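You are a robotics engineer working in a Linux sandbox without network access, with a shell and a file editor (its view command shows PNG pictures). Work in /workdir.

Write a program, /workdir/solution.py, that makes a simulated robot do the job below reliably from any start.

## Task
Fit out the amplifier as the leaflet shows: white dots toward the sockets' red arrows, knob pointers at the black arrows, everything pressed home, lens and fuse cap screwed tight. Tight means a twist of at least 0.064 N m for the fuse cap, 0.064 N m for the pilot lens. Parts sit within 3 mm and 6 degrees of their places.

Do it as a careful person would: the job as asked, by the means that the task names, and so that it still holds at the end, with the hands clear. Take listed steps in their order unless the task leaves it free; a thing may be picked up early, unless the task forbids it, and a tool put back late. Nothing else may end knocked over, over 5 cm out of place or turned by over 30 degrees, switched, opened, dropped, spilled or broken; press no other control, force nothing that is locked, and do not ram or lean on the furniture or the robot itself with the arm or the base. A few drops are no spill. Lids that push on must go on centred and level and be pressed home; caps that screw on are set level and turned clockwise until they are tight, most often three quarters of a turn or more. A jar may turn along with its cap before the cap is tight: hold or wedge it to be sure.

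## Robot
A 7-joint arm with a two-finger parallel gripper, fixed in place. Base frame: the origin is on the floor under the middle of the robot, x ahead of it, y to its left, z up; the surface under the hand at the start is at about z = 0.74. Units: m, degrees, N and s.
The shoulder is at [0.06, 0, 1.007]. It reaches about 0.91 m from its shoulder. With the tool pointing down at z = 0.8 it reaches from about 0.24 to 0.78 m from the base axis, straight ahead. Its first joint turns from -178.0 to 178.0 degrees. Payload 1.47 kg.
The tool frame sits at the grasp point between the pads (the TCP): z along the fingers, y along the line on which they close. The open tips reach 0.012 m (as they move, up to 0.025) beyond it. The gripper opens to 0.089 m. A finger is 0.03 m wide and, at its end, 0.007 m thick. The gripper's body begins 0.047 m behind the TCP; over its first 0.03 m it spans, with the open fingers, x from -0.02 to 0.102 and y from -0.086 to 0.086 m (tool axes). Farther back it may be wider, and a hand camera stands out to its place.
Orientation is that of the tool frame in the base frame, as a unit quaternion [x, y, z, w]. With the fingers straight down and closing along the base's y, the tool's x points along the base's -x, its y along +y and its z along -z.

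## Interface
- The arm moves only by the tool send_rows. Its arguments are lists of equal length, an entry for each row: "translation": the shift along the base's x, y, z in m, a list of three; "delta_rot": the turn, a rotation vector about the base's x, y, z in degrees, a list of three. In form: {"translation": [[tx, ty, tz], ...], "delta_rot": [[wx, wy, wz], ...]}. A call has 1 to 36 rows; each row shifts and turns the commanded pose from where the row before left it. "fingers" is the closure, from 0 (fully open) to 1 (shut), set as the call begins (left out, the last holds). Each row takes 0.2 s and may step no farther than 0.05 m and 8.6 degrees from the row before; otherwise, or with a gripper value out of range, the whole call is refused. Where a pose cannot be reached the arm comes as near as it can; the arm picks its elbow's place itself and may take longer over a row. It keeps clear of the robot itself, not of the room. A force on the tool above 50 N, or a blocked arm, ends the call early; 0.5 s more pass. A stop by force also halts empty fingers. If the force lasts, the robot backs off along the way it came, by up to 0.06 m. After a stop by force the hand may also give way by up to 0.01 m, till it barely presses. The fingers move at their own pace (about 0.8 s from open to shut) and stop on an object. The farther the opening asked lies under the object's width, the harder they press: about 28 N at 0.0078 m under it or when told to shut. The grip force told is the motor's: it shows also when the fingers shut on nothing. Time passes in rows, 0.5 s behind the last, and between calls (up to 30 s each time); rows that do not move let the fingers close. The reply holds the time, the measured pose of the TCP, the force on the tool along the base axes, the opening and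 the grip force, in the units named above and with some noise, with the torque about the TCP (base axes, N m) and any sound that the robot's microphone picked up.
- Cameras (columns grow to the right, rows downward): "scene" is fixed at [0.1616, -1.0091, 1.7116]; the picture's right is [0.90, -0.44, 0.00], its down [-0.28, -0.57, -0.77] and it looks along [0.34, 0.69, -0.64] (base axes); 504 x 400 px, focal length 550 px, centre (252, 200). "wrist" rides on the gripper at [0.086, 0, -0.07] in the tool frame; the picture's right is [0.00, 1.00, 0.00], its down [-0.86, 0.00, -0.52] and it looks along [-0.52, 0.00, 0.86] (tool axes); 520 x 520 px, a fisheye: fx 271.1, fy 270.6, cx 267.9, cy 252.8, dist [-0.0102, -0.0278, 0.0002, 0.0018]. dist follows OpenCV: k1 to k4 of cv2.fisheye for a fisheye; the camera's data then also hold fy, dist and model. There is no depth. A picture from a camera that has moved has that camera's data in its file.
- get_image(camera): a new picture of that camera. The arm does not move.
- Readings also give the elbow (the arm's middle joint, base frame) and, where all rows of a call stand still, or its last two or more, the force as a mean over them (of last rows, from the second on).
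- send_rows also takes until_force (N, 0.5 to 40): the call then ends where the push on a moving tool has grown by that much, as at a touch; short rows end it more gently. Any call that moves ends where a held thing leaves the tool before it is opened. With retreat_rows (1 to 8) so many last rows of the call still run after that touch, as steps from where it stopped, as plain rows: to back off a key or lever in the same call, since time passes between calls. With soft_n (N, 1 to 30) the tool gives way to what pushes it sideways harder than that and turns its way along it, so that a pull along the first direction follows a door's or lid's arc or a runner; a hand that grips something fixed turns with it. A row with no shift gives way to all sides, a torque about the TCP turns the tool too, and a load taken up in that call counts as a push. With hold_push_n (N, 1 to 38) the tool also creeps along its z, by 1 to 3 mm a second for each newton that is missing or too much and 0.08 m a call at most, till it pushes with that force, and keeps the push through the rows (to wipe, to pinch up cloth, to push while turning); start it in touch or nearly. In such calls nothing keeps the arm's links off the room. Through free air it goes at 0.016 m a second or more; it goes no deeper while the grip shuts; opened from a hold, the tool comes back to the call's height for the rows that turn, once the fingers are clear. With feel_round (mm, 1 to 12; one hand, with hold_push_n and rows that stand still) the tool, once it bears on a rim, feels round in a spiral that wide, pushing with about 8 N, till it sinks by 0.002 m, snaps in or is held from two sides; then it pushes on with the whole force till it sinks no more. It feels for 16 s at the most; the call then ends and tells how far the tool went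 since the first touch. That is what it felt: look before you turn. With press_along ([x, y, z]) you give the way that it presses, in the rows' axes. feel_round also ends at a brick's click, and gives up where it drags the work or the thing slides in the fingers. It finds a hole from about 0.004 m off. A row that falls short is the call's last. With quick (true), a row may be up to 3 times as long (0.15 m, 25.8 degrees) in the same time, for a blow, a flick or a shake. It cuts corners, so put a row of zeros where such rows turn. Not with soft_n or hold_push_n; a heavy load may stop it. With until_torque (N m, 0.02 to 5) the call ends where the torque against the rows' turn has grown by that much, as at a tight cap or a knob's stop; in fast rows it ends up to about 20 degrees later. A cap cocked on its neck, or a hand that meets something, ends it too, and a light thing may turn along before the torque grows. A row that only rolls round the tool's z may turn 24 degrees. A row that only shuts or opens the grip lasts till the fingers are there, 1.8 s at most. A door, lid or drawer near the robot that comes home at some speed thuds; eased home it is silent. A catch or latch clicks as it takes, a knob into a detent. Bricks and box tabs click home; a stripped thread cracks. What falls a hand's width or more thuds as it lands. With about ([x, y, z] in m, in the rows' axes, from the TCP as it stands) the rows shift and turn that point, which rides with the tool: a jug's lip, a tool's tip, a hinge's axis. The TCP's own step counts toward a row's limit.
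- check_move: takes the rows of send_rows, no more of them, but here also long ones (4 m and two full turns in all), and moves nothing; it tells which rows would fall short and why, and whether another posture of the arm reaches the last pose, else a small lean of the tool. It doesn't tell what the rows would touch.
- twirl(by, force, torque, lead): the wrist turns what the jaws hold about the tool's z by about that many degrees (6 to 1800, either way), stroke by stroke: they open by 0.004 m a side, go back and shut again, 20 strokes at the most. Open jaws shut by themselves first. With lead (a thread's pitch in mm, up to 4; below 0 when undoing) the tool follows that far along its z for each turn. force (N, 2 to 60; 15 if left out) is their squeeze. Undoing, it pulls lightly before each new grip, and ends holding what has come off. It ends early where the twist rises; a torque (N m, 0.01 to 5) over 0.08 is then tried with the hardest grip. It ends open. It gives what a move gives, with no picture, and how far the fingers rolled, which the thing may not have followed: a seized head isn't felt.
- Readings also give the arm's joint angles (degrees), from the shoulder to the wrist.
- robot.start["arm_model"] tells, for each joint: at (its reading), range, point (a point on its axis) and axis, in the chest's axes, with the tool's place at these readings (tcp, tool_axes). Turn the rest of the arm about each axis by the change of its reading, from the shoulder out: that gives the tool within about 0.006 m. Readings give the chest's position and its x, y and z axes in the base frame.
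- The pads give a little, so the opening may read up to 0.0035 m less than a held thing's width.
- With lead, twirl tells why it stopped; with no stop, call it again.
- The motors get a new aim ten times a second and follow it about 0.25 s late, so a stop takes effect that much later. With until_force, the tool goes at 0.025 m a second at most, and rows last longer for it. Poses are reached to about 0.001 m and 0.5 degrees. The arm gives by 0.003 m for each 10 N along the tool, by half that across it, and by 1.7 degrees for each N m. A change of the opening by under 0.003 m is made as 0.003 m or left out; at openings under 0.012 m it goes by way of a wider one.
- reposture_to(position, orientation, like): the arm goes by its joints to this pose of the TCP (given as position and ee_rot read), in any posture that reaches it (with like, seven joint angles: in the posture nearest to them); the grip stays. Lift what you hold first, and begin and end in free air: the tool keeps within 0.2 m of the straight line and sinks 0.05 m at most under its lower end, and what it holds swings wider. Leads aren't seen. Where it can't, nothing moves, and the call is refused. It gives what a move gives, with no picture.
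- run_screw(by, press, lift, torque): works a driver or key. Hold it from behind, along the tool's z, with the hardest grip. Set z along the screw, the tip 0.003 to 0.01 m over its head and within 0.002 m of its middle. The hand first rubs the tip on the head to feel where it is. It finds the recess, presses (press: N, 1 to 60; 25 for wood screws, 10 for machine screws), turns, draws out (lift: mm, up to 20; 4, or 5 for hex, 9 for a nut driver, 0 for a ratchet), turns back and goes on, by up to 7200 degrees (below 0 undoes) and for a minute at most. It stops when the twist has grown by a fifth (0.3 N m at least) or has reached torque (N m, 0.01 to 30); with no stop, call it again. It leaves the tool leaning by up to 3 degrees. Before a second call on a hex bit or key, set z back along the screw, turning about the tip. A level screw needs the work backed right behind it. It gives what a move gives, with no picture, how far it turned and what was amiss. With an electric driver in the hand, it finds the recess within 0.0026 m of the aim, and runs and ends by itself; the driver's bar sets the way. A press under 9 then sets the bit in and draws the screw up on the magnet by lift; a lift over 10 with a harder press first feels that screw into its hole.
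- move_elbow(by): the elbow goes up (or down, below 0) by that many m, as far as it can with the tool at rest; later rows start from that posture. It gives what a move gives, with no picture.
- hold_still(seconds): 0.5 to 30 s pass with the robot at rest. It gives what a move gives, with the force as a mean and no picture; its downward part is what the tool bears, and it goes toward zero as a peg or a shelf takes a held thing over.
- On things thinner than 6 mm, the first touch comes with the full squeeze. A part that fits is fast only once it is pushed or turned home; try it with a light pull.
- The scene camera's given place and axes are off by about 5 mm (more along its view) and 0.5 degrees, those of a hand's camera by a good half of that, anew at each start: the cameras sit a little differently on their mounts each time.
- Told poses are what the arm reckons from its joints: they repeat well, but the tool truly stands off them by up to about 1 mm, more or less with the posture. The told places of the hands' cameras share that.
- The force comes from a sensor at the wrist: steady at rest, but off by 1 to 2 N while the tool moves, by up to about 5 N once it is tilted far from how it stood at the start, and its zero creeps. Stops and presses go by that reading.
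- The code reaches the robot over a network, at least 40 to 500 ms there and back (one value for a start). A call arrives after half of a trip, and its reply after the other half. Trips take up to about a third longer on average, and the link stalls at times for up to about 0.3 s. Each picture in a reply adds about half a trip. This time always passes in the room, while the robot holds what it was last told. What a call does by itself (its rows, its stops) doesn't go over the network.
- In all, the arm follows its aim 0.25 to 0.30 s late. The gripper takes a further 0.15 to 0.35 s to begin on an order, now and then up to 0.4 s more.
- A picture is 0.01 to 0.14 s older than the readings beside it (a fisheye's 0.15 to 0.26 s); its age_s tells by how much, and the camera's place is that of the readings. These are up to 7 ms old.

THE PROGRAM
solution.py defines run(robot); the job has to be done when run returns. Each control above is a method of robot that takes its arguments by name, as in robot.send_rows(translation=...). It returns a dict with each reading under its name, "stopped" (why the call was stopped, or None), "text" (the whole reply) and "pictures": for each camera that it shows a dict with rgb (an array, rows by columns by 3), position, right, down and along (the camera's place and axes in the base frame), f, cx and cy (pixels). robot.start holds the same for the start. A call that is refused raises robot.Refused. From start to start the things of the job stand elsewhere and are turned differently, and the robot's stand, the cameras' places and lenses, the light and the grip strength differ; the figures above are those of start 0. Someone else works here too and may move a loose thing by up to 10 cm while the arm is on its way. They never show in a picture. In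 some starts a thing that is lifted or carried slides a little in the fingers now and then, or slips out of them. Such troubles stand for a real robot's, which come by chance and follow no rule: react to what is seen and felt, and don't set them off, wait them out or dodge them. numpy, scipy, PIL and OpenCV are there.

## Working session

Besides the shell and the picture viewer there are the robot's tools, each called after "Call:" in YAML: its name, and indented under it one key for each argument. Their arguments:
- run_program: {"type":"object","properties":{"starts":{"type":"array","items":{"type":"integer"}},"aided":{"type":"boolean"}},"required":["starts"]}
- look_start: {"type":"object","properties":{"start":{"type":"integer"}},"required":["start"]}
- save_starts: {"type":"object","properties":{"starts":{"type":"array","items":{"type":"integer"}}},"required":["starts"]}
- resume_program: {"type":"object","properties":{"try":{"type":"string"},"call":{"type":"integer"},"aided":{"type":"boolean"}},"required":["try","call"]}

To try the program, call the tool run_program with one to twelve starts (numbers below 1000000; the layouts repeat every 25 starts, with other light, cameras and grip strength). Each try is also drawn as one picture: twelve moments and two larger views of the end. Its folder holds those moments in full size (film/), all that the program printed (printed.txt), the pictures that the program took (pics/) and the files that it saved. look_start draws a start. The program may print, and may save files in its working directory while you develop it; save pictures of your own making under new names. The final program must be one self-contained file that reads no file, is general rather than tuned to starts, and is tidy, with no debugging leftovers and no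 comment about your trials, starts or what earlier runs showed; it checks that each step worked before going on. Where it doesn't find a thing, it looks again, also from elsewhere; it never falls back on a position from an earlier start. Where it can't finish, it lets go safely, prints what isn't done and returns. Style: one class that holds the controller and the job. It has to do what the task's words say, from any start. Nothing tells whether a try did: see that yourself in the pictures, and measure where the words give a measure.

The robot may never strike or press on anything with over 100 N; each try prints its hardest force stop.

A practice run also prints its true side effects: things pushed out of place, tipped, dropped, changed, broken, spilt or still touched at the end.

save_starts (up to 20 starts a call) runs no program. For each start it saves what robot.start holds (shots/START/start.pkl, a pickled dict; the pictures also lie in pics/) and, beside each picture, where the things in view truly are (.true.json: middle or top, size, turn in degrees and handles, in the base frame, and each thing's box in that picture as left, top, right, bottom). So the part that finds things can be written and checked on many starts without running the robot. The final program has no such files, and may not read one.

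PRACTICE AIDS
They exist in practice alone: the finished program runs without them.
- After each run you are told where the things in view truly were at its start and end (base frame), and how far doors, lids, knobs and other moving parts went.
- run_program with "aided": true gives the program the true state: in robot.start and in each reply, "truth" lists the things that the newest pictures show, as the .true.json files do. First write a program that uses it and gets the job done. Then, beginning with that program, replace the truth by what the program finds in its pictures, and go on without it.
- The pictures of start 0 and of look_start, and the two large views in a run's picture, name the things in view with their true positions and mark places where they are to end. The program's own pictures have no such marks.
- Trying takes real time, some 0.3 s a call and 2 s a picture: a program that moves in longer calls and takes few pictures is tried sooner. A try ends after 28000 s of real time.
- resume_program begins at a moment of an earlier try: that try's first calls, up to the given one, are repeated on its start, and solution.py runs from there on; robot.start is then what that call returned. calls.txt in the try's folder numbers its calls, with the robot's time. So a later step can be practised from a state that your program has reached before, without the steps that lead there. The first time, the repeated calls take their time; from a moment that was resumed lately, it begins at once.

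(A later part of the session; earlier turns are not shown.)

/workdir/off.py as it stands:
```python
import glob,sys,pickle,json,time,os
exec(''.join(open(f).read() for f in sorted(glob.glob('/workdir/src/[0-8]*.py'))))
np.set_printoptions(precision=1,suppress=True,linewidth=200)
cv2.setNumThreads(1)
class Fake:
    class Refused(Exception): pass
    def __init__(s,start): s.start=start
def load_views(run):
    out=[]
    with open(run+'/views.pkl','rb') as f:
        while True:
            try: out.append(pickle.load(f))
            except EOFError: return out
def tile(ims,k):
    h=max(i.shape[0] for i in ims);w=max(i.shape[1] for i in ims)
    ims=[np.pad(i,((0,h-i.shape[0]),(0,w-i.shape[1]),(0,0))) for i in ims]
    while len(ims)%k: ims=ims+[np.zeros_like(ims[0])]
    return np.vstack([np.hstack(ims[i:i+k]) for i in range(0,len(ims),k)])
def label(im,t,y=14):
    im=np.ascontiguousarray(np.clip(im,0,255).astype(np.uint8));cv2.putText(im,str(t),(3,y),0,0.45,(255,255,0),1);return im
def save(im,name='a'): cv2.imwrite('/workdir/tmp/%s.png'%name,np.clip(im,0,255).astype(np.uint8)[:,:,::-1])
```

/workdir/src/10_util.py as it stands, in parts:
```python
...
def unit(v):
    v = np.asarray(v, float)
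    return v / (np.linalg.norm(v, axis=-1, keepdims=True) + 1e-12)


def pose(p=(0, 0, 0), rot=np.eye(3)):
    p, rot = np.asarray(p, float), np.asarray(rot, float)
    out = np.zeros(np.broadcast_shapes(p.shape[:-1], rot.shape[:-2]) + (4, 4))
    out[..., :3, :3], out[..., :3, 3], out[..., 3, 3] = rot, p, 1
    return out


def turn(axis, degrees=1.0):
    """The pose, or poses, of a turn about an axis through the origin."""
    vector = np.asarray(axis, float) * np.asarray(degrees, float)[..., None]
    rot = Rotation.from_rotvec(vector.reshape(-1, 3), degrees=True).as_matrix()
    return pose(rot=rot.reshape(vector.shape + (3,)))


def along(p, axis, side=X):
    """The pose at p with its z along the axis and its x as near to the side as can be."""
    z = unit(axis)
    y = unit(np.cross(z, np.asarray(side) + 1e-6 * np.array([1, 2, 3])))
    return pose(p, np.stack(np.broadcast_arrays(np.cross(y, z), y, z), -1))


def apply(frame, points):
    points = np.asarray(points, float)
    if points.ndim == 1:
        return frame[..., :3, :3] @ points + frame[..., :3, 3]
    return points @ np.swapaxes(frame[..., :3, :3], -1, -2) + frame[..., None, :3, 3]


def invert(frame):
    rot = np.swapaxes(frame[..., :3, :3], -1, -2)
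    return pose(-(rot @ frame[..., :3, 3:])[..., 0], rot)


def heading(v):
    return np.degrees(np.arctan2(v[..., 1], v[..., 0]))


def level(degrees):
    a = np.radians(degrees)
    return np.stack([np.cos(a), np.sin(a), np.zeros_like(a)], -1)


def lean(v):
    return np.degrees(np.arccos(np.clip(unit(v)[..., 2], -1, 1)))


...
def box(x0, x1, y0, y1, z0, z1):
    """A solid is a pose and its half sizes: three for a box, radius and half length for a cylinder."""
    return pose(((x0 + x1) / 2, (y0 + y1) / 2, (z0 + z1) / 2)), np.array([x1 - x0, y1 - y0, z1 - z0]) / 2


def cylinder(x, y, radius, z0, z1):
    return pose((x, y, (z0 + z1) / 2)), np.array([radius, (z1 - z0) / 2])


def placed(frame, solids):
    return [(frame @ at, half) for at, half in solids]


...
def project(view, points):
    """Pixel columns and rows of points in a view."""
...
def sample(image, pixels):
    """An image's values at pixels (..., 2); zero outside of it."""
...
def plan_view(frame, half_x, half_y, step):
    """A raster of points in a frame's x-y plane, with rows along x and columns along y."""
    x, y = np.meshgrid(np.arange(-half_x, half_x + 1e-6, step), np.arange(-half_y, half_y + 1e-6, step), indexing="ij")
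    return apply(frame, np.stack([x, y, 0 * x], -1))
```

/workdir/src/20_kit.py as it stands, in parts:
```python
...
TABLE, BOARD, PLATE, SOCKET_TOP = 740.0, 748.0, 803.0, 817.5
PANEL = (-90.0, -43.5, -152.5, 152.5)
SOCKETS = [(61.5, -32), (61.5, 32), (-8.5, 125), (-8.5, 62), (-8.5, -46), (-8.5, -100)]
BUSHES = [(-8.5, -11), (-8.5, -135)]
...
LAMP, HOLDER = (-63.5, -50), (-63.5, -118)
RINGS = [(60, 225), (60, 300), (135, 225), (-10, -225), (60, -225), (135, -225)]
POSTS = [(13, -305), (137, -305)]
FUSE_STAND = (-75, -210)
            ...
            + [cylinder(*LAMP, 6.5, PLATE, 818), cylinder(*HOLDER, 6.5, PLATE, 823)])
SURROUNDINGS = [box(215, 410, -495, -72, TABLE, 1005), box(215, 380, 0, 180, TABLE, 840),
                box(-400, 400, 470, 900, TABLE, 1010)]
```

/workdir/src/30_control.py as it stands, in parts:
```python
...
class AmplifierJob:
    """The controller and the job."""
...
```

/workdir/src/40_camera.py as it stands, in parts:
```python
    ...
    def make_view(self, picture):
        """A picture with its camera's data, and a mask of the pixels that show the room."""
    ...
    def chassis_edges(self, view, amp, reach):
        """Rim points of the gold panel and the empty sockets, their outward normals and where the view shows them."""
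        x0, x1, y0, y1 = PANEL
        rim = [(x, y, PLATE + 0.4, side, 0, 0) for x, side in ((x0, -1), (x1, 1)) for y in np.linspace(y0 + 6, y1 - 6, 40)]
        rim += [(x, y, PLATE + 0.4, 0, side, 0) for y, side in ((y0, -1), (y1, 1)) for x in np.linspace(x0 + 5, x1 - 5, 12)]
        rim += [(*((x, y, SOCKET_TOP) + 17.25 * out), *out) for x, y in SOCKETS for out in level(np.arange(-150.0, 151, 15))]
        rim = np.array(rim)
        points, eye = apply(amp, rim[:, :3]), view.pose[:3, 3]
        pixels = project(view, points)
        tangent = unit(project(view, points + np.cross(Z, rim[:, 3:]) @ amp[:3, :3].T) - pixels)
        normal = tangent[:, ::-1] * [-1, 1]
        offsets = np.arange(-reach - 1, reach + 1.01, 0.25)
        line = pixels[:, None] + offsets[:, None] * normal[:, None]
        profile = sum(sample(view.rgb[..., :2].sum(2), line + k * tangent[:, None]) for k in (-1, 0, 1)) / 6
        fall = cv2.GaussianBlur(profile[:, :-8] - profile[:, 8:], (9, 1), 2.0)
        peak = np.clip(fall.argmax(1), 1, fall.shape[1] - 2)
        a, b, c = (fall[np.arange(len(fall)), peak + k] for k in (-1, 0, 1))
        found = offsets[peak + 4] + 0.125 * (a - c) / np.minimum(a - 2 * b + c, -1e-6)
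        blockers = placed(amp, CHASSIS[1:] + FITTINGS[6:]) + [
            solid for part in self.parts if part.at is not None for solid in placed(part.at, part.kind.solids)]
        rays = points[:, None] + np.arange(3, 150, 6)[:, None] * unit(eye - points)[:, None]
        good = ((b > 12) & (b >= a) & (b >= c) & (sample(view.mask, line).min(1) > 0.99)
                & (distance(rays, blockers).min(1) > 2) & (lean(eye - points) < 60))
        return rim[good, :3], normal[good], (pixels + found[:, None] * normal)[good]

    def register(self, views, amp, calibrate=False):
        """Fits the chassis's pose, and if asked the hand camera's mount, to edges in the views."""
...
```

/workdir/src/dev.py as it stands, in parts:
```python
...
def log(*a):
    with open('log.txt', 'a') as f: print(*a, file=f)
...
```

```bash
cd /workdir; df -h . | tail -1
cat >> off.py <<'E'
def restore(run):
    j=AmplifierJob(Fake(pickle.load(open(run+'/start.pkl','rb'))))
    if os.path.exists(run+'/cal.pkl'):
        j.amp,j.eye=pickle.load(open(run+'/cal.pkl','rb'));j.bench=j.amp
    return j
def view_of(j,rec):
    j.reading=rec[2];v=j.make_view(list(rec[1]['pictures'].values())[0]);v.truth=rec[1].get('truth');v.n=rec[0];return v
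RUNS=sorted(glob.glob('/workdir/runs/012_start*'),key=lambda r:int(r.split('start')[1]))
E
cat > t_dim.py <<'E'
from off import *
np.set_printoptions(precision=2)
D=[]
for r in RUNS:
    j=restore(r);V=[view_of(j,x) for x in load_views(r)[:5]]
    E=[j.chassis_edges(v,j.amp,2) for v in V]
    def idx(rim):
        s=np.argmin([np.hypot(rim[:,0]-x,rim[:,1]-y) for x,y in SOCKETS],0)
        pan=rim[:,2]<810
        k=np.where(np.isclose(rim[:,0],PANEL[0]),0,np.where(np.isclose(rim[:,0],PANEL[1]),1,np.where(rim[:,1]<0,2,3)))
        return s,pan,k
    I=[idx(e[0]) for e in E]
    def f(p):
        out=[]
        eye=j.eye@pose(p[:3])@turn(p[3:6])
        for v,(rim,n,px),(s,pan,k) in zip(V,E,I):
            v.pose=v.told@eye;q=rim.copy()
            c=np.array(SOCKETS)[s];u=unit(q[:,:2]-c)
            q[~pan,:2]+=(p[6:18].reshape(6,2)[s]+p[18]*u)[~pan];q[~pan,2]+=p[19]
            q[pan&(k<2),0]+=p[20+k[pan&(k<2)]];q[pan&(k>=2),1]+=p[20+k[pan&(k>=2)]];q[pan,2]+=p[24]
            fr=j.amp@turn(Z,p[26])
            out.append(((project(v,apply(fr,q))-px)*n).sum(1)+p[25])
        return np.concatenate(out+[p*0.02,[100*(p[20]-p[20]),100*(p[10]-p[16])]])
    s=least_squares(f,np.zeros(27),loss='cauchy',f_scale=0.4);p=s.x
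    m=p[6:18].reshape(6,2).mean(0);p[6:18]-=np.tile(m,6);p[20:22]-=m[0];p[22:24]-=m[1]
    D.append(np.r_[p[6:26],p[24]-p[19],np.median(np.abs(s.fun))])
D=np.array(D);print(D.mean(0));print(D.std(0))
# ortho mosaic
acc=[]
for r in RUNS:
    j=restore(r);P=plan_view(j.amp@pose((20,60,742)),460,680,2)
    for x in load_views(r)[5:]:
        v=view_of(j,x);px=project(v,P);ok=(sample(v.mask,px)>.99)&(lean(v.pose[:3,3]-P)<62)
        if x[0]<45: acc.append(np.where(ok[...,None],sample(v.rgb,px),np.nan).astype(np.float16))
im=np.nan_to_num(np.nanmedian(np.array(acc[::2],np.float32),0))[::-1,::-1]
im=label(cv2.resize(im,None,fx=2,fy=2),'')
for x in range(-400,481,100):
    cv2.line(im,(0,480-x),(2000,480-x),(255,255,0),1);cv2.putText(im,str(x),(2,478-x),0,.45,(255,0,0))
for y in range(-600,741,100):
    cv2.line(im,(740-y,0),(740-y,2000),(255,255,0),1);cv2.putText(im,str(y),(742-y,14),0,.45,(255,0,0))
save(im)
E
python3 t_dim.py 2>&1 | grep -v -i warn
```

```text
/dev/vda        252G  2.3G   79G   3% /
  im=np.nan_to_num(np.nanmedian(np.array(acc[::2],np.float32),0))[::-1,::-1]
[ 0.02 -0.02  0.01  0.02 -0.02  0.04  0.    0.02  0.   -0.01 -0.02 -0.06 -0.92  1.22 -0.55 -1.18 -0.53  0.42  0.54  0.33 -0.68  0.1 ]
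[0.14 0.11 0.14 0.07 0.07 0.28 0.06 0.14 0.07 0.13 0.07 0.25 0.08 0.95 0.35 0.16 0.52 0.49 0.81 0.08 0.36 0.01]
```

View /workdir/tmp/a.png

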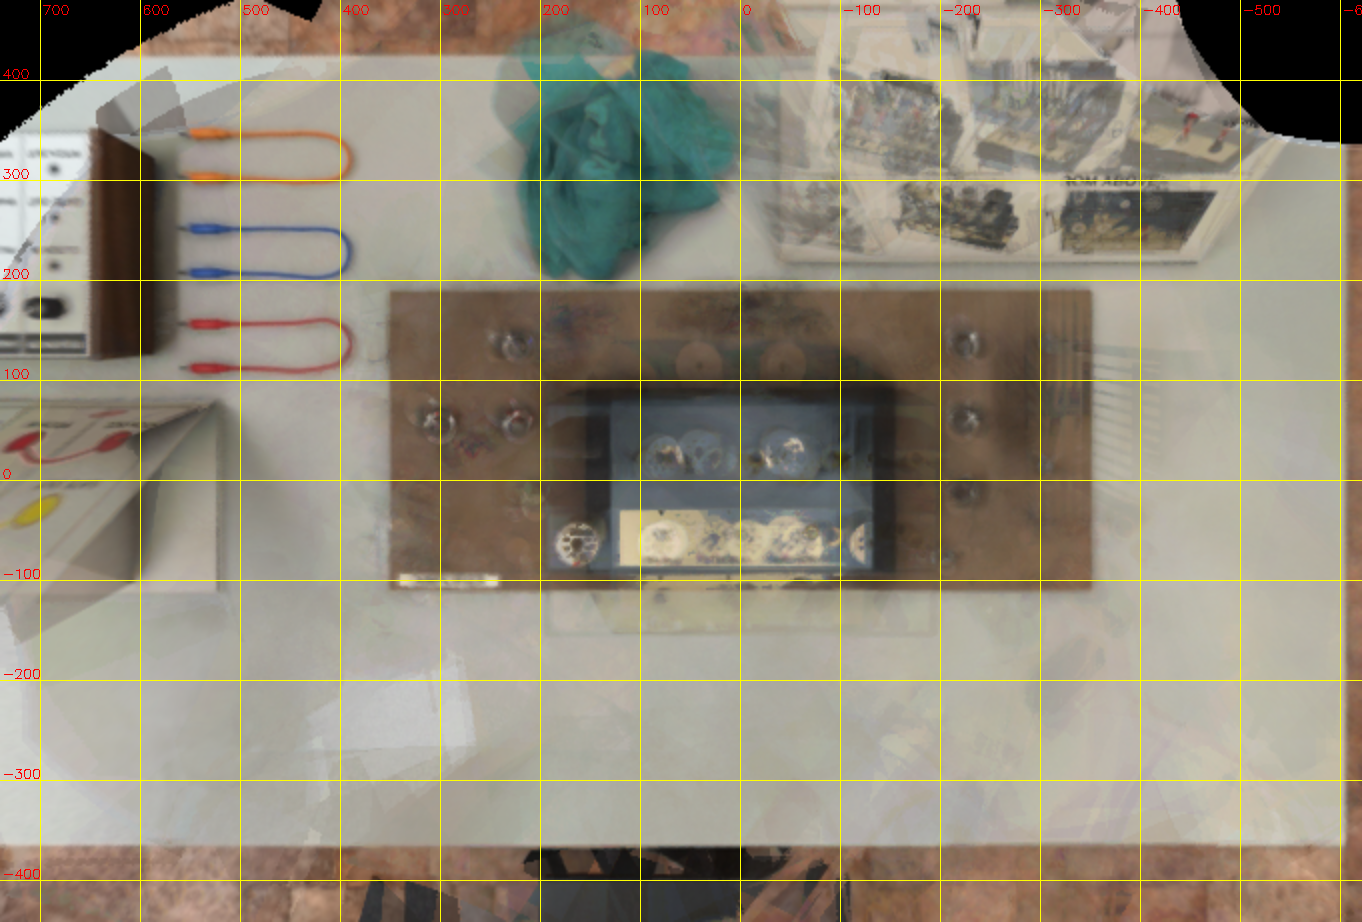

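```bash
cd /workdir; python3 - <<'E'
from off import *
ims=[]
for r in RUNS:
    j=restore(r);V=load_views(r);T={}
    for x in V:
        for t in x[1]['truth']: T[t['name']]=t
    if r==RUNS[0]: print(list(T))
    print(r[-7:],[(n[:12],apply(invert(j.amp),1000*np.array(t['centre'])).round().tolist(),t.get('size') if r==RUNS[0] else '',round(t.get('yaw',0)-heading(j.amp[:,0]))) for n,t in T.items() if any(k in n for k in('leaflet','cloth','chart','towel','rag','synth','shirt'))])
for s in (0,14,13):
    j=restore(f'runs/012_start{s}');V=load_views(f'runs/012_start{s}')
    for k in (7,8,9):
        v=view_of(j,V[k]);im=label(v.rgb,s)
        for at,h in placed(j.amp,SURROUNDINGS):
            for a in range(3):
                for u in (-1,1):
                    for w in (-1,1):
                        P=np.zeros((60,3));P[:,a]=np.linspace(-1,1,60);P[:,(a+1)%3]=u;P[:,(a+2)%3]=w
                        for p in project(v,apply(at,P*h)): cv2.circle(im,(int(p[0]),int(p[1])),1,(255,0,255),-1)
        ims.append(im[:420])
save(tile(ims,3))
E
```

```text
['cartridge fuse', 'plug-in capacitor', 'rectifier valve', 'preamp valve', 'power valve', 'valve shield', 'valve guard', 'fuse cap', 'pilot lens', 'pointer knob', 'amplifier chassis', 'brown kit board', 'red patch lead', 'band t-shirt', 'amplifier leaflet', 'blue patch lead', 'orange patch lead', 'red plug']
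_start0 [('band t-shirt', [311.0, 117.0, 772.0], None, 0), ('amplifier le', [313.0, -249.0, 870.0], [0.42, 0.193, 0.265], -89)]
_start1 [('amplifier le', [315.0, -249.0, 873.0], '', -90), ('band t-shirt', [310.0, 121.0, 775.0], '', 0)]
_start2 [('band t-shirt', [310.0, 122.0, 774.0], '', 0), ('amplifier le', [316.0, -248.0, 872.0], '', -90)]
_start3 [('amplifier le', [317.0, -249.0, 872.0], '', -90), ('band t-shirt', [311.0, 121.0, 774.0], '', 0)]
_start4 [('amplifier le', [315.0, -250.0, 872.0], '', -90)]
_start7 [('band t-shirt', [312.0, 119.0, 774.0], '', 0), ('amplifier le', [315.0, -251.0, 872.0], '', -90)]
_start9 [('band t-shirt', [312.0, 121.0, 772.0], '', 0), ('amplifier le', [317.0, -249.0, 870.0], '', -90)]
start10 [('amplifier le', [317.0, -247.0, 873.0], '', -90), ('band t-shirt', [311.0, 123.0, 775.0], '', 0)]
start13 [('band t-shirt', [312.0, 120.0, 773.0], '', 0), ('amplifier le', [316.0, -250.0, 871.0], '', -90)]
start14 [('band t-shirt', [310.0, 122.0, 775.0], '', -180), ('amplifier le', [313.0, -282.0, 873.0], '', -90)]
start15 [('amplifier le', [314.0, -250.0, 873.0], '', -90)]
start18 [('band t-shirt', [311.0, 121.0, 773.0], '', 0), ('amplifier le', [316.0, -249.0, 871.0], '', -90)]
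```

View /workdir/tmp/a.png

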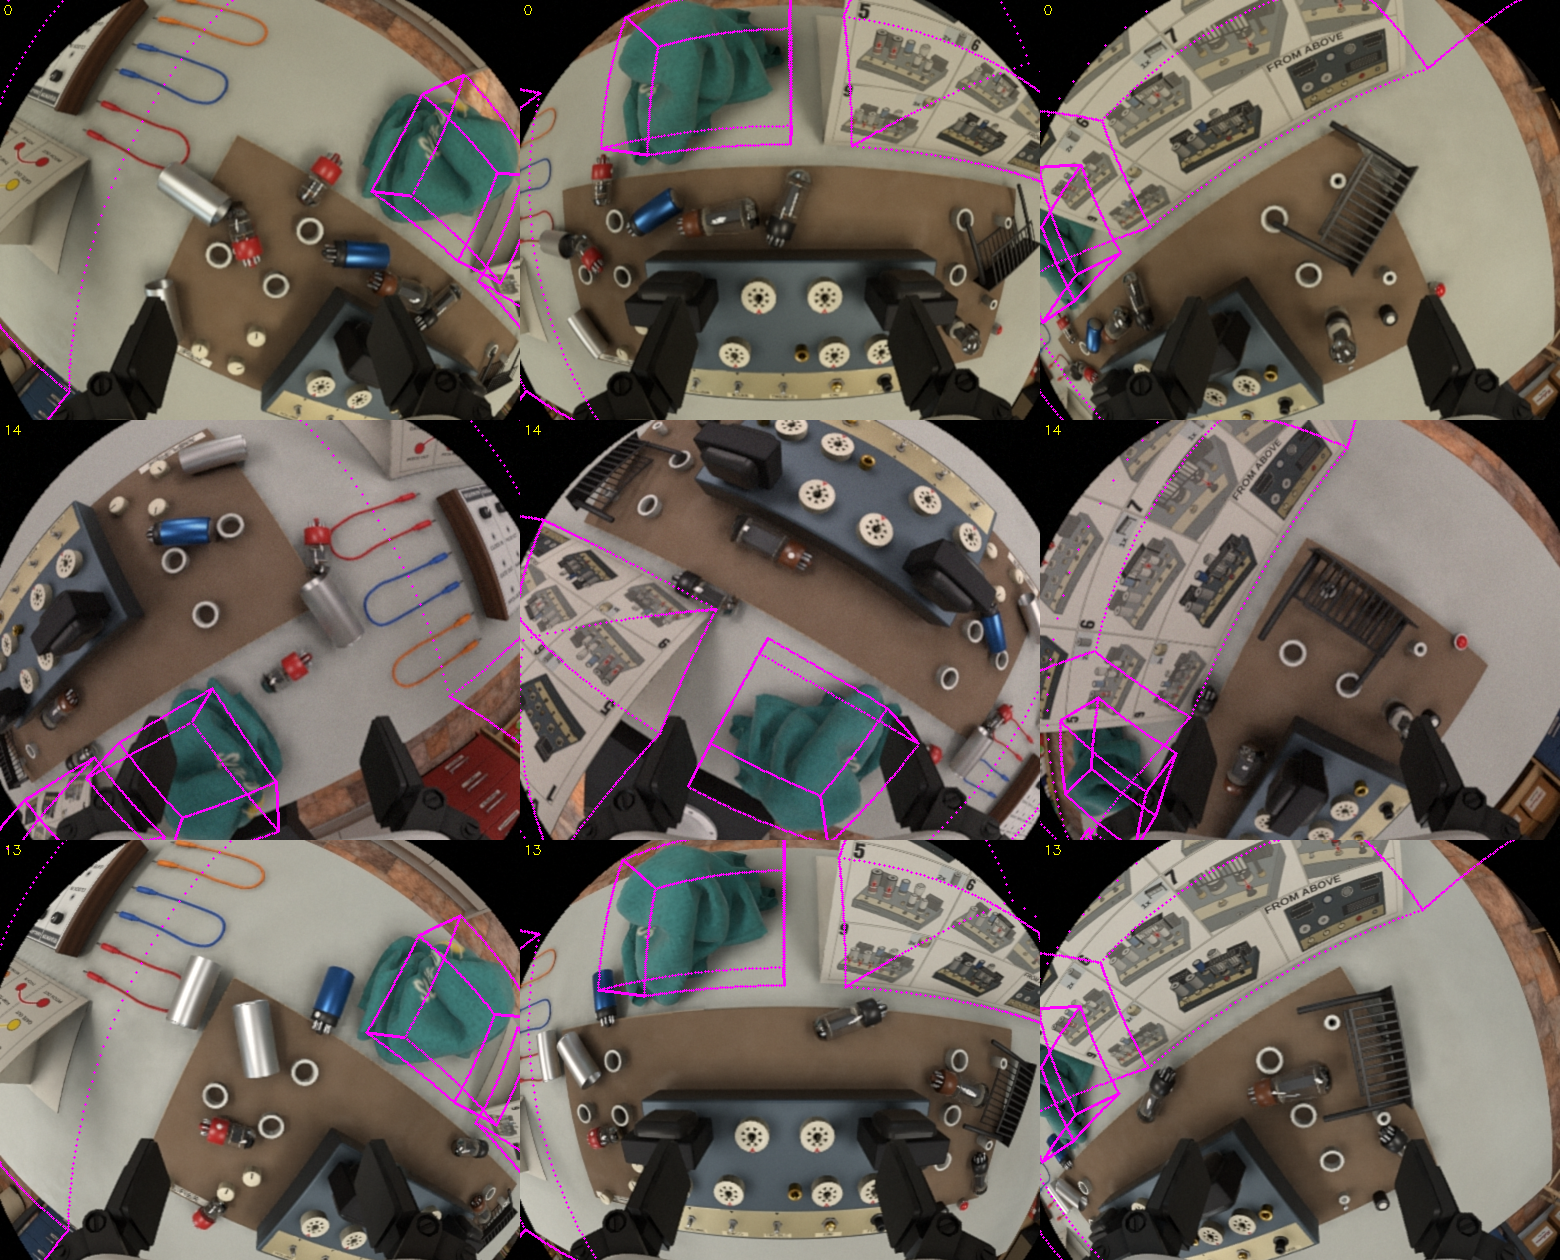

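```bash
cd /workdir; python3 - <<'E'
s=open('src/20_kit.py').read()
s=s.replace("PANEL = (-90.0, -43.5, -152.5, 152.5)","PANEL = (-90.55, -44.7, -153.0, 153.0)")
i=s.index("SURROUNDINGS =")
s=s[:i]+'''LEAFLET = [(pose((321, -267, 867)) @ turn(Y, 35.8), np.array([10, 229, 165])), box(300, 412, -496, -38, TABLE, 850)]
SHIRT = [cylinder(320, 130, 92, TABLE, 812), cylinder(245, 160, 44, TABLE, 775), cylinder(320, 55, 46, TABLE, 790)]
SURROUNDINGS = LEAFLET + SHIRT + [box(-115, 85, 518, 950, TABLE, 1005), box(110, 360, 570, 950, TABLE, 830)]
TABLE_TOP = (-365, 425, -605, 900)

'''
open('src/20_kit.py','w').write(s)
s=open('src/40_camera.py').read()
s=s.replace("PLATE + 0.4","PLATE - 0.3").replace("17.25 * out","16.35 * out")
open('src/40_camera.py','w').write(s)
E
cat > t_cal.py <<'E'
from off import *
np.set_printoptions(precision=2)
for r in RUNS:
    j=restore(r);L=load_views(r);V=[view_of(j,x) for x in L[:5]];j.eye=np.eye(4)
    amp=j.amp.copy();amp[2,3]=0
    j.amp,j.eye=j.register(V,amp,True);a=j.fit_info
    pickle.dump((j.amp,j.eye),open(r+'/cal.pkl','wb'))
    loc=[]
    for x in L[:5]+L[5:6]+L[8:9]:
        try: loc.append((invert(j.amp)@j.register([view_of(j,x)],j.amp)[0])[:2,3])
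        except Trouble: loc.append([np.nan]*2)
    print(r[-7:],j.amp[:3,3],'%.2f'%heading(j.amp[:,0]),a[0][4:],'%.2f'%a[2],np.nanstd(loc,0),np.isnan(loc).sum()//2)
E
python3 t_cal.py
```

```text
_start0 [566.14 -18.3    3.83] 0.19 [ 0.37 -1.9   2.26  1.93 -0.03  0.    0.11] 0.12 [0.16 0.12] 0
_start1 [ 565.69 -219.83    1.42] -0.07 [ 0.36  2.01 -2.94  0.87 -0.18 -0.07 -0.25] 0.12 [0.12 0.14] 0
_start2 [615.68 -20.96   1.46] -0.18 [ 0.32 -0.73 -0.14 -0.86 -0.23 -0.05 -0.08] 0.11 [0.12 0.29] 0
_start3 [ 615.13 -169.74    1.45] -0.03 [ 0.34  2.29  1.98  2.06 -0.05  0.18  0.36] 0.12 [0.09 0.13] 0
_start4 [ 565.87 -219.87    1.63] 0.04 [ 0.38 -1.24 -0.23  1.35 -0.03 -0.12  0.02] 0.12 [0.11 0.14] 0
_start7 [564.84  30.43   1.6 ] 0.13 [ 0.31 -1.26  2.99  1.87 -0.31  0.1   0.06] 0.10 [0.04 0.21] 0
_start9 [564.13 -20.61   4.5 ] -0.10 [ 0.27 -2.4   1.09 -4.92  0.31  0.    0.28] 0.14 [0.08 0.26] 0
start10 [ 564.57 -120.39    2.39] -0.08 [ 0.24 -3.11  0.87 -0.96 -0.18  0.14 -0.09] 0.12 [0.19 0.18] 0
start13 [614.76  29.96   2.28] 0.00 [ 0.35  3.11  0.79 -1.69  0.12  0.    0.06] 0.10 [0.11 0.08] 0
start14 [634.06  19.88   1.73] 179.80 [ 0.4  -0.07  1.55 -3.23  0.04  0.14  0.05] 0.13 [0.14 0.14] 0
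start15 [ 490.64 -379.55    1.79] -45.06 [ 0.29 -3.21  0.4  -2.21 -0.03  0.11 -0.65] 0.11 [0.13 0.13] 0
start18 [564.89  80.07   2.64] 0.07 [ 0.28  0.82 -1.84  2.41 -0.02  0.1  -0.05] 0.09 [0.08 0.11] 0
```

```bash
cd /workdir; cat > t_h.py <<'E'
from off import *
np.set_printoptions(precision=2)
def edges(view,points,normals,reach,sign=1):
    pixels=project(view,points);tangent=unit(project(view,points+np.cross(Z,normals))-pixels);normal=tangent[:,::-1]*[-1,1]
    offsets=np.arange(-reach-1,reach+1.01,.25);line=pixels[:,None]+offsets[:,None]*normal[:,None]
    profile=sign*sum(sample(view.rgb.mean(2),line+k*tangent[:,None]) for k in(-1,0,1))/3
    fall=cv2.GaussianBlur(profile[:,:-8]-profile[:,8:],(9,1),2.);peak=np.clip(fall.argmax(1),1,fall.shape[1]-2)
    a,b,c=(fall[np.arange(len(fall)),peak+k] for k in(-1,0,1));found=offsets[peak+4]+.125*(a-c)/np.minimum(a-2*b+c,-1e-6)
    good=(b>15)&(b>=a)&(b>=c)&(sample(view.mask,line).min(1)>.99)&(lean(view.pose[:3,3]-points)<45)
    return good,normal,pixels+found[:,None]*normal
def circle(j,V,c,r,z,sign=1):
    out=level(np.arange(0,360,15.));p=np.array([c[0],c[1],z,r])
    for reach in (3,2,1.5):
        E=[edges(v,apply(j.amp,p[:3]+p[3]*out),out@j.amp[:3,:3].T,reach,sign) for v in V]
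        f=lambda p:np.concatenate([((project(v,apply(j.amp,p[:3]+p[3]*out))-px)*n).sum(1)[g]+.33*sign for v,(g,n,px) in zip(V,E)]+[[0]*4])
        s=least_squares(f,p,loss='cauchy',f_scale=.3);p=s.x
    return p if len(s.fun)>40 else p*np.nan
R={}
for r in RUNS:
    j=restore(r);V=[view_of(j,x) for x in load_views(r)]
    for n,c,rr,z,sg in [('ring%d'%i,c,14.5,759,1) for i,c in enumerate(RINGS)]+[('bush%d'%i,c,7,816,1) for i,c in enumerate(BUSHES)]+[('bushin%d'%i,c,4.5,816,-1) for i,c in enumerate(BUSHES)]+[('post%d'%i,c,7.5,772,1) for i,c in enumerate(POSTS)]+[('stand',FUSE_STAND,7,758,1),('holder',HOLDER,10.5,804,-1)]:
        R.setdefault(n,[]).append(circle(j,V,c,rr,z,sg))
for n,a in R.items(): print(n,np.nanmedian(a,0),np.nanstd(a,0))
E
python3 t_h.py 2>&1 | grep -v -i warn
```

```text
ring0 [ 59.6  225.07 761.42  14.56] [0.6  0.19 2.56 0.28]
ring1 [ 59.6  300.02 761.39  14.56] [0.74 0.24 1.61 0.06]
ring2 [134.53 225.02 761.39  14.55] [0.44 0.2  0.2  0.06]
ring3 [ -10.44 -224.93  761.63   14.53] [0.36 0.14 0.1  0.06]
ring4 [  59.66 -224.9   761.5    14.54] [0.35 0.16 0.17 0.07]
ring5 [ 134.62 -224.88  761.55   14.54] [0.33 0.2  0.28 0.07]
bush0 [ -8.64 -10.94 816.19   7.38] [0.07 0.08 0.34 0.14]
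bush1 [  -8.65 -135.01  816.58    7.61] [0.14 0.13 0.2  0.09]
bushin0 [ -8.64 -10.9  815.67   5.16] [0.2  0.08 0.35 0.12]
bushin1 [  -8.65 -134.94  816.07    5.18] [0.31 0.16 0.22 0.25]
post0 [  12.59 -304.92  772.56    7.63] [0.48 0.24 0.29 0.05]
post1 [ 136.7  -304.96  773.18    7.62] [0.38 0.36 0.64 0.15]
stand [ -75.44 -209.95  758.65    7.01] [0.37 0.21 0.21 0.06]
holder [ -64.55 -118.06  803.35   10.69] [0.14 0.11 0.13 0.08]
```

```bash
cd /workdir; sed -i 's/PANEL = (-90.55, -44.7,/PANEL = (-90.05, -44.2,/; s/(61\.5,/(62,/g; s/(-8\.5,/(-8,/g; s/(-63\.5,/(-64,/g' src/20_kit.py; python3 t_cal.py >/dev/null; cat > t_col.py <<'E'
from off import *
np.set_printoptions(precision=2)
for r in RUNS:
    j=restore(r);V=[view_of(j,x) for x in load_views(r)]
    P=plan_view(np.eye(4),360,450,6).reshape(-1,3)
    x,y=P[:,0],P[:,1]
    tab=((x<-125)|(np.abs(y)>365)&(x<90))&(x>-350);brd=(np.abs(x-40)<140)&(np.abs(y)<340)&((np.abs(y)>200)|(x>150))
    pl=(np.abs(x-25)<12)&(np.abs(y)<60)
    o=[]
    for v in V:
        row=[]
        for m,z in((tab,TABLE),(brd,BOARD),(pl,PLATE)):
            W=apply(j.amp,P[m]+z*Z);px=project(v,W);ok=(sample(v.mask,px)>.99)&(lean(v.pose[:3,3]-W)<55)
            row.append(np.median(sample(v.rgb,px)[ok],0) if ok.sum()>15 else np.full(3,np.nan))
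        o.append(row)
    o=np.log(np.array(o));ch=lambda a:np.stack([a.mean(-1),a[...,0]-a[...,1],a[...,2]-a[...,1]],-1)
    c=ch(o);m=np.nanmedian(c,0)
    print(r[-7:],np.exp(np.nanmedian(o[:,0],0)).round(),'sd',np.nanstd(c[:,0],0),'board',m[1]-m[0],np.nanstd(c[:,1],0),'plate',m[2]-m[0])
E
python3 t_col.py 2>&1 | grep -v -i warn
```

```text
_start0 [173. 167. 145.] sd [0.07 0.02 0.05] board [-0.7   0.19 -0.18] [0.11 0.01 0.02] plate [-0.57 -0.1   0.12]
_start1 [192. 186. 176.] sd [0.12 0.03 0.06] board [-0.69  0.19 -0.16] [0.09 0.02 0.02] plate [-0.58 -0.1   0.12]
_start2 [195. 183. 164.] sd [0.09 0.02 0.04] board [-0.72  0.18 -0.15] [0.07 0.02 0.02] plate [-0.59 -0.09  0.11]
_start3 [203. 207. 197.] sd [0.11 0.02 0.05] board [-0.63  0.18 -0.15] [0.08 0.01 0.01] plate [-0.59 -0.1   0.12]
_start4 [220. 227. 223.] sd [0.05 0.01 0.03] board [-0.62  0.17 -0.14] [0.07 0.01 0.01] plate [-0.57 -0.12  0.12]
_start7 [201. 198. 187.] sd [0.1  0.02 0.05] board [-0.61  0.18 -0.15] [0.11 0.02 0.02] plate [-0.6  -0.1   0.11]
_start9 [174. 180. 183.] sd [0.06 0.01 0.03] board [-0.73  0.16 -0.12] [0.09 0.02 0.02] plate [-0.58 -0.11  0.13]
start10 [178. 169. 151.] sd [0.05 0.   0.  ] board [-0.7   0.19 -0.18] [0.07 0.02 0.02] plate [-0.61 -0.1   0.12]
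start13 [176. 174. 163.] sd [0.07 0.02 0.04] board [-0.7   0.18 -0.15] [0.11 0.01 0.01] plate [-0.63 -0.11  0.12]
start14 [164. 157. 149.] sd [0.09 0.02 0.04] board [-0.71  0.18 -0.14] [0.09 0.01 0.01] plate [-0.59 -0.11  0.13]
start15 [196. 195. 193.] sd [0.07 0.02 0.04] board [-0.63  0.18 -0.14] [0.08 0.01 0.02] plate [-0.56 -0.1   0.12]
start18 [151. 147. 138.] sd [0.07 0.02 0.06] board [-0.76  0.2  -0.17] [0.13 0.02 0.02] plate [-0.62 -0.11  0.13]
```

```bash
cd /workdir; cat >> off.py <<'E'
def close_views(run):
    """[(truth, [views])] of a survey run"""
    j=restore(run);L=load_views(run);todo=pickle.load(open(run+'/todo.pkl','rb'));k=11;out=[]
    for t in todo:
        if 'cartridge' in t['name']: continue
        n=2 if max(t['size'])>0.05 or 'lens' in t['name'] else 1
        out.append((t,[view_of(j,x) for x in L[k:k+n]]));k+=n
    return j,out
def billboard(v,c,size,n=300,up=None,ticks=0):
    d=unit(v.pose[:3,3]-c);f=along(c,d,v.pose[:3,1] if up is None else -np.asarray(up,float))
    P=plan_view(f,size/2,size/2,size/(n-1));px=project(v,P).astype(np.float32)
    im=label(cv2.remap(v.rgb,px[...,0],px[...,1],cv2.INTER_CUBIC),'')
    if ticks:
        for a in np.arange(-20,21)*ticks:
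            for b in np.arange(-20,21)*ticks:
                cv2.circle(im,(int(round((n-1)*(.5+a/size))),int(round((n-1)*(.5+b/size)))),1,(255,0,0) if a==0 or b==0 else (0,255,0),-1)
    return im
E
python3 - <<'E'
from off import *
ims=[];g=[]
for s in (2,4,9,0,1,3):
    j,C=close_views(f'runs/012_start{s}')
    for t,V in C:
        if 'lens' in t['name']:
            ims+=[label(billboard(v,1000*np.array(t['centre']),50,300),'%d lens t%d %s'%(s,t['tilt'],t['foot_top_z'])) for v in V]
for s in (0,1,14,18):
    j,C=close_views(f'runs/012_start{s}')
    for t,V in C:
        if 'guard' in t['name']:
            g+=[label(billboard(v,1000*np.array(t['centre']),190,450),'%d guard t%d %s'%(s,t['tilt'],t['foot_top_z'])) for v in V]
save(np.vstack([tile(ims,6),tile(g,4)]))
E
```

```text
(no output)
```

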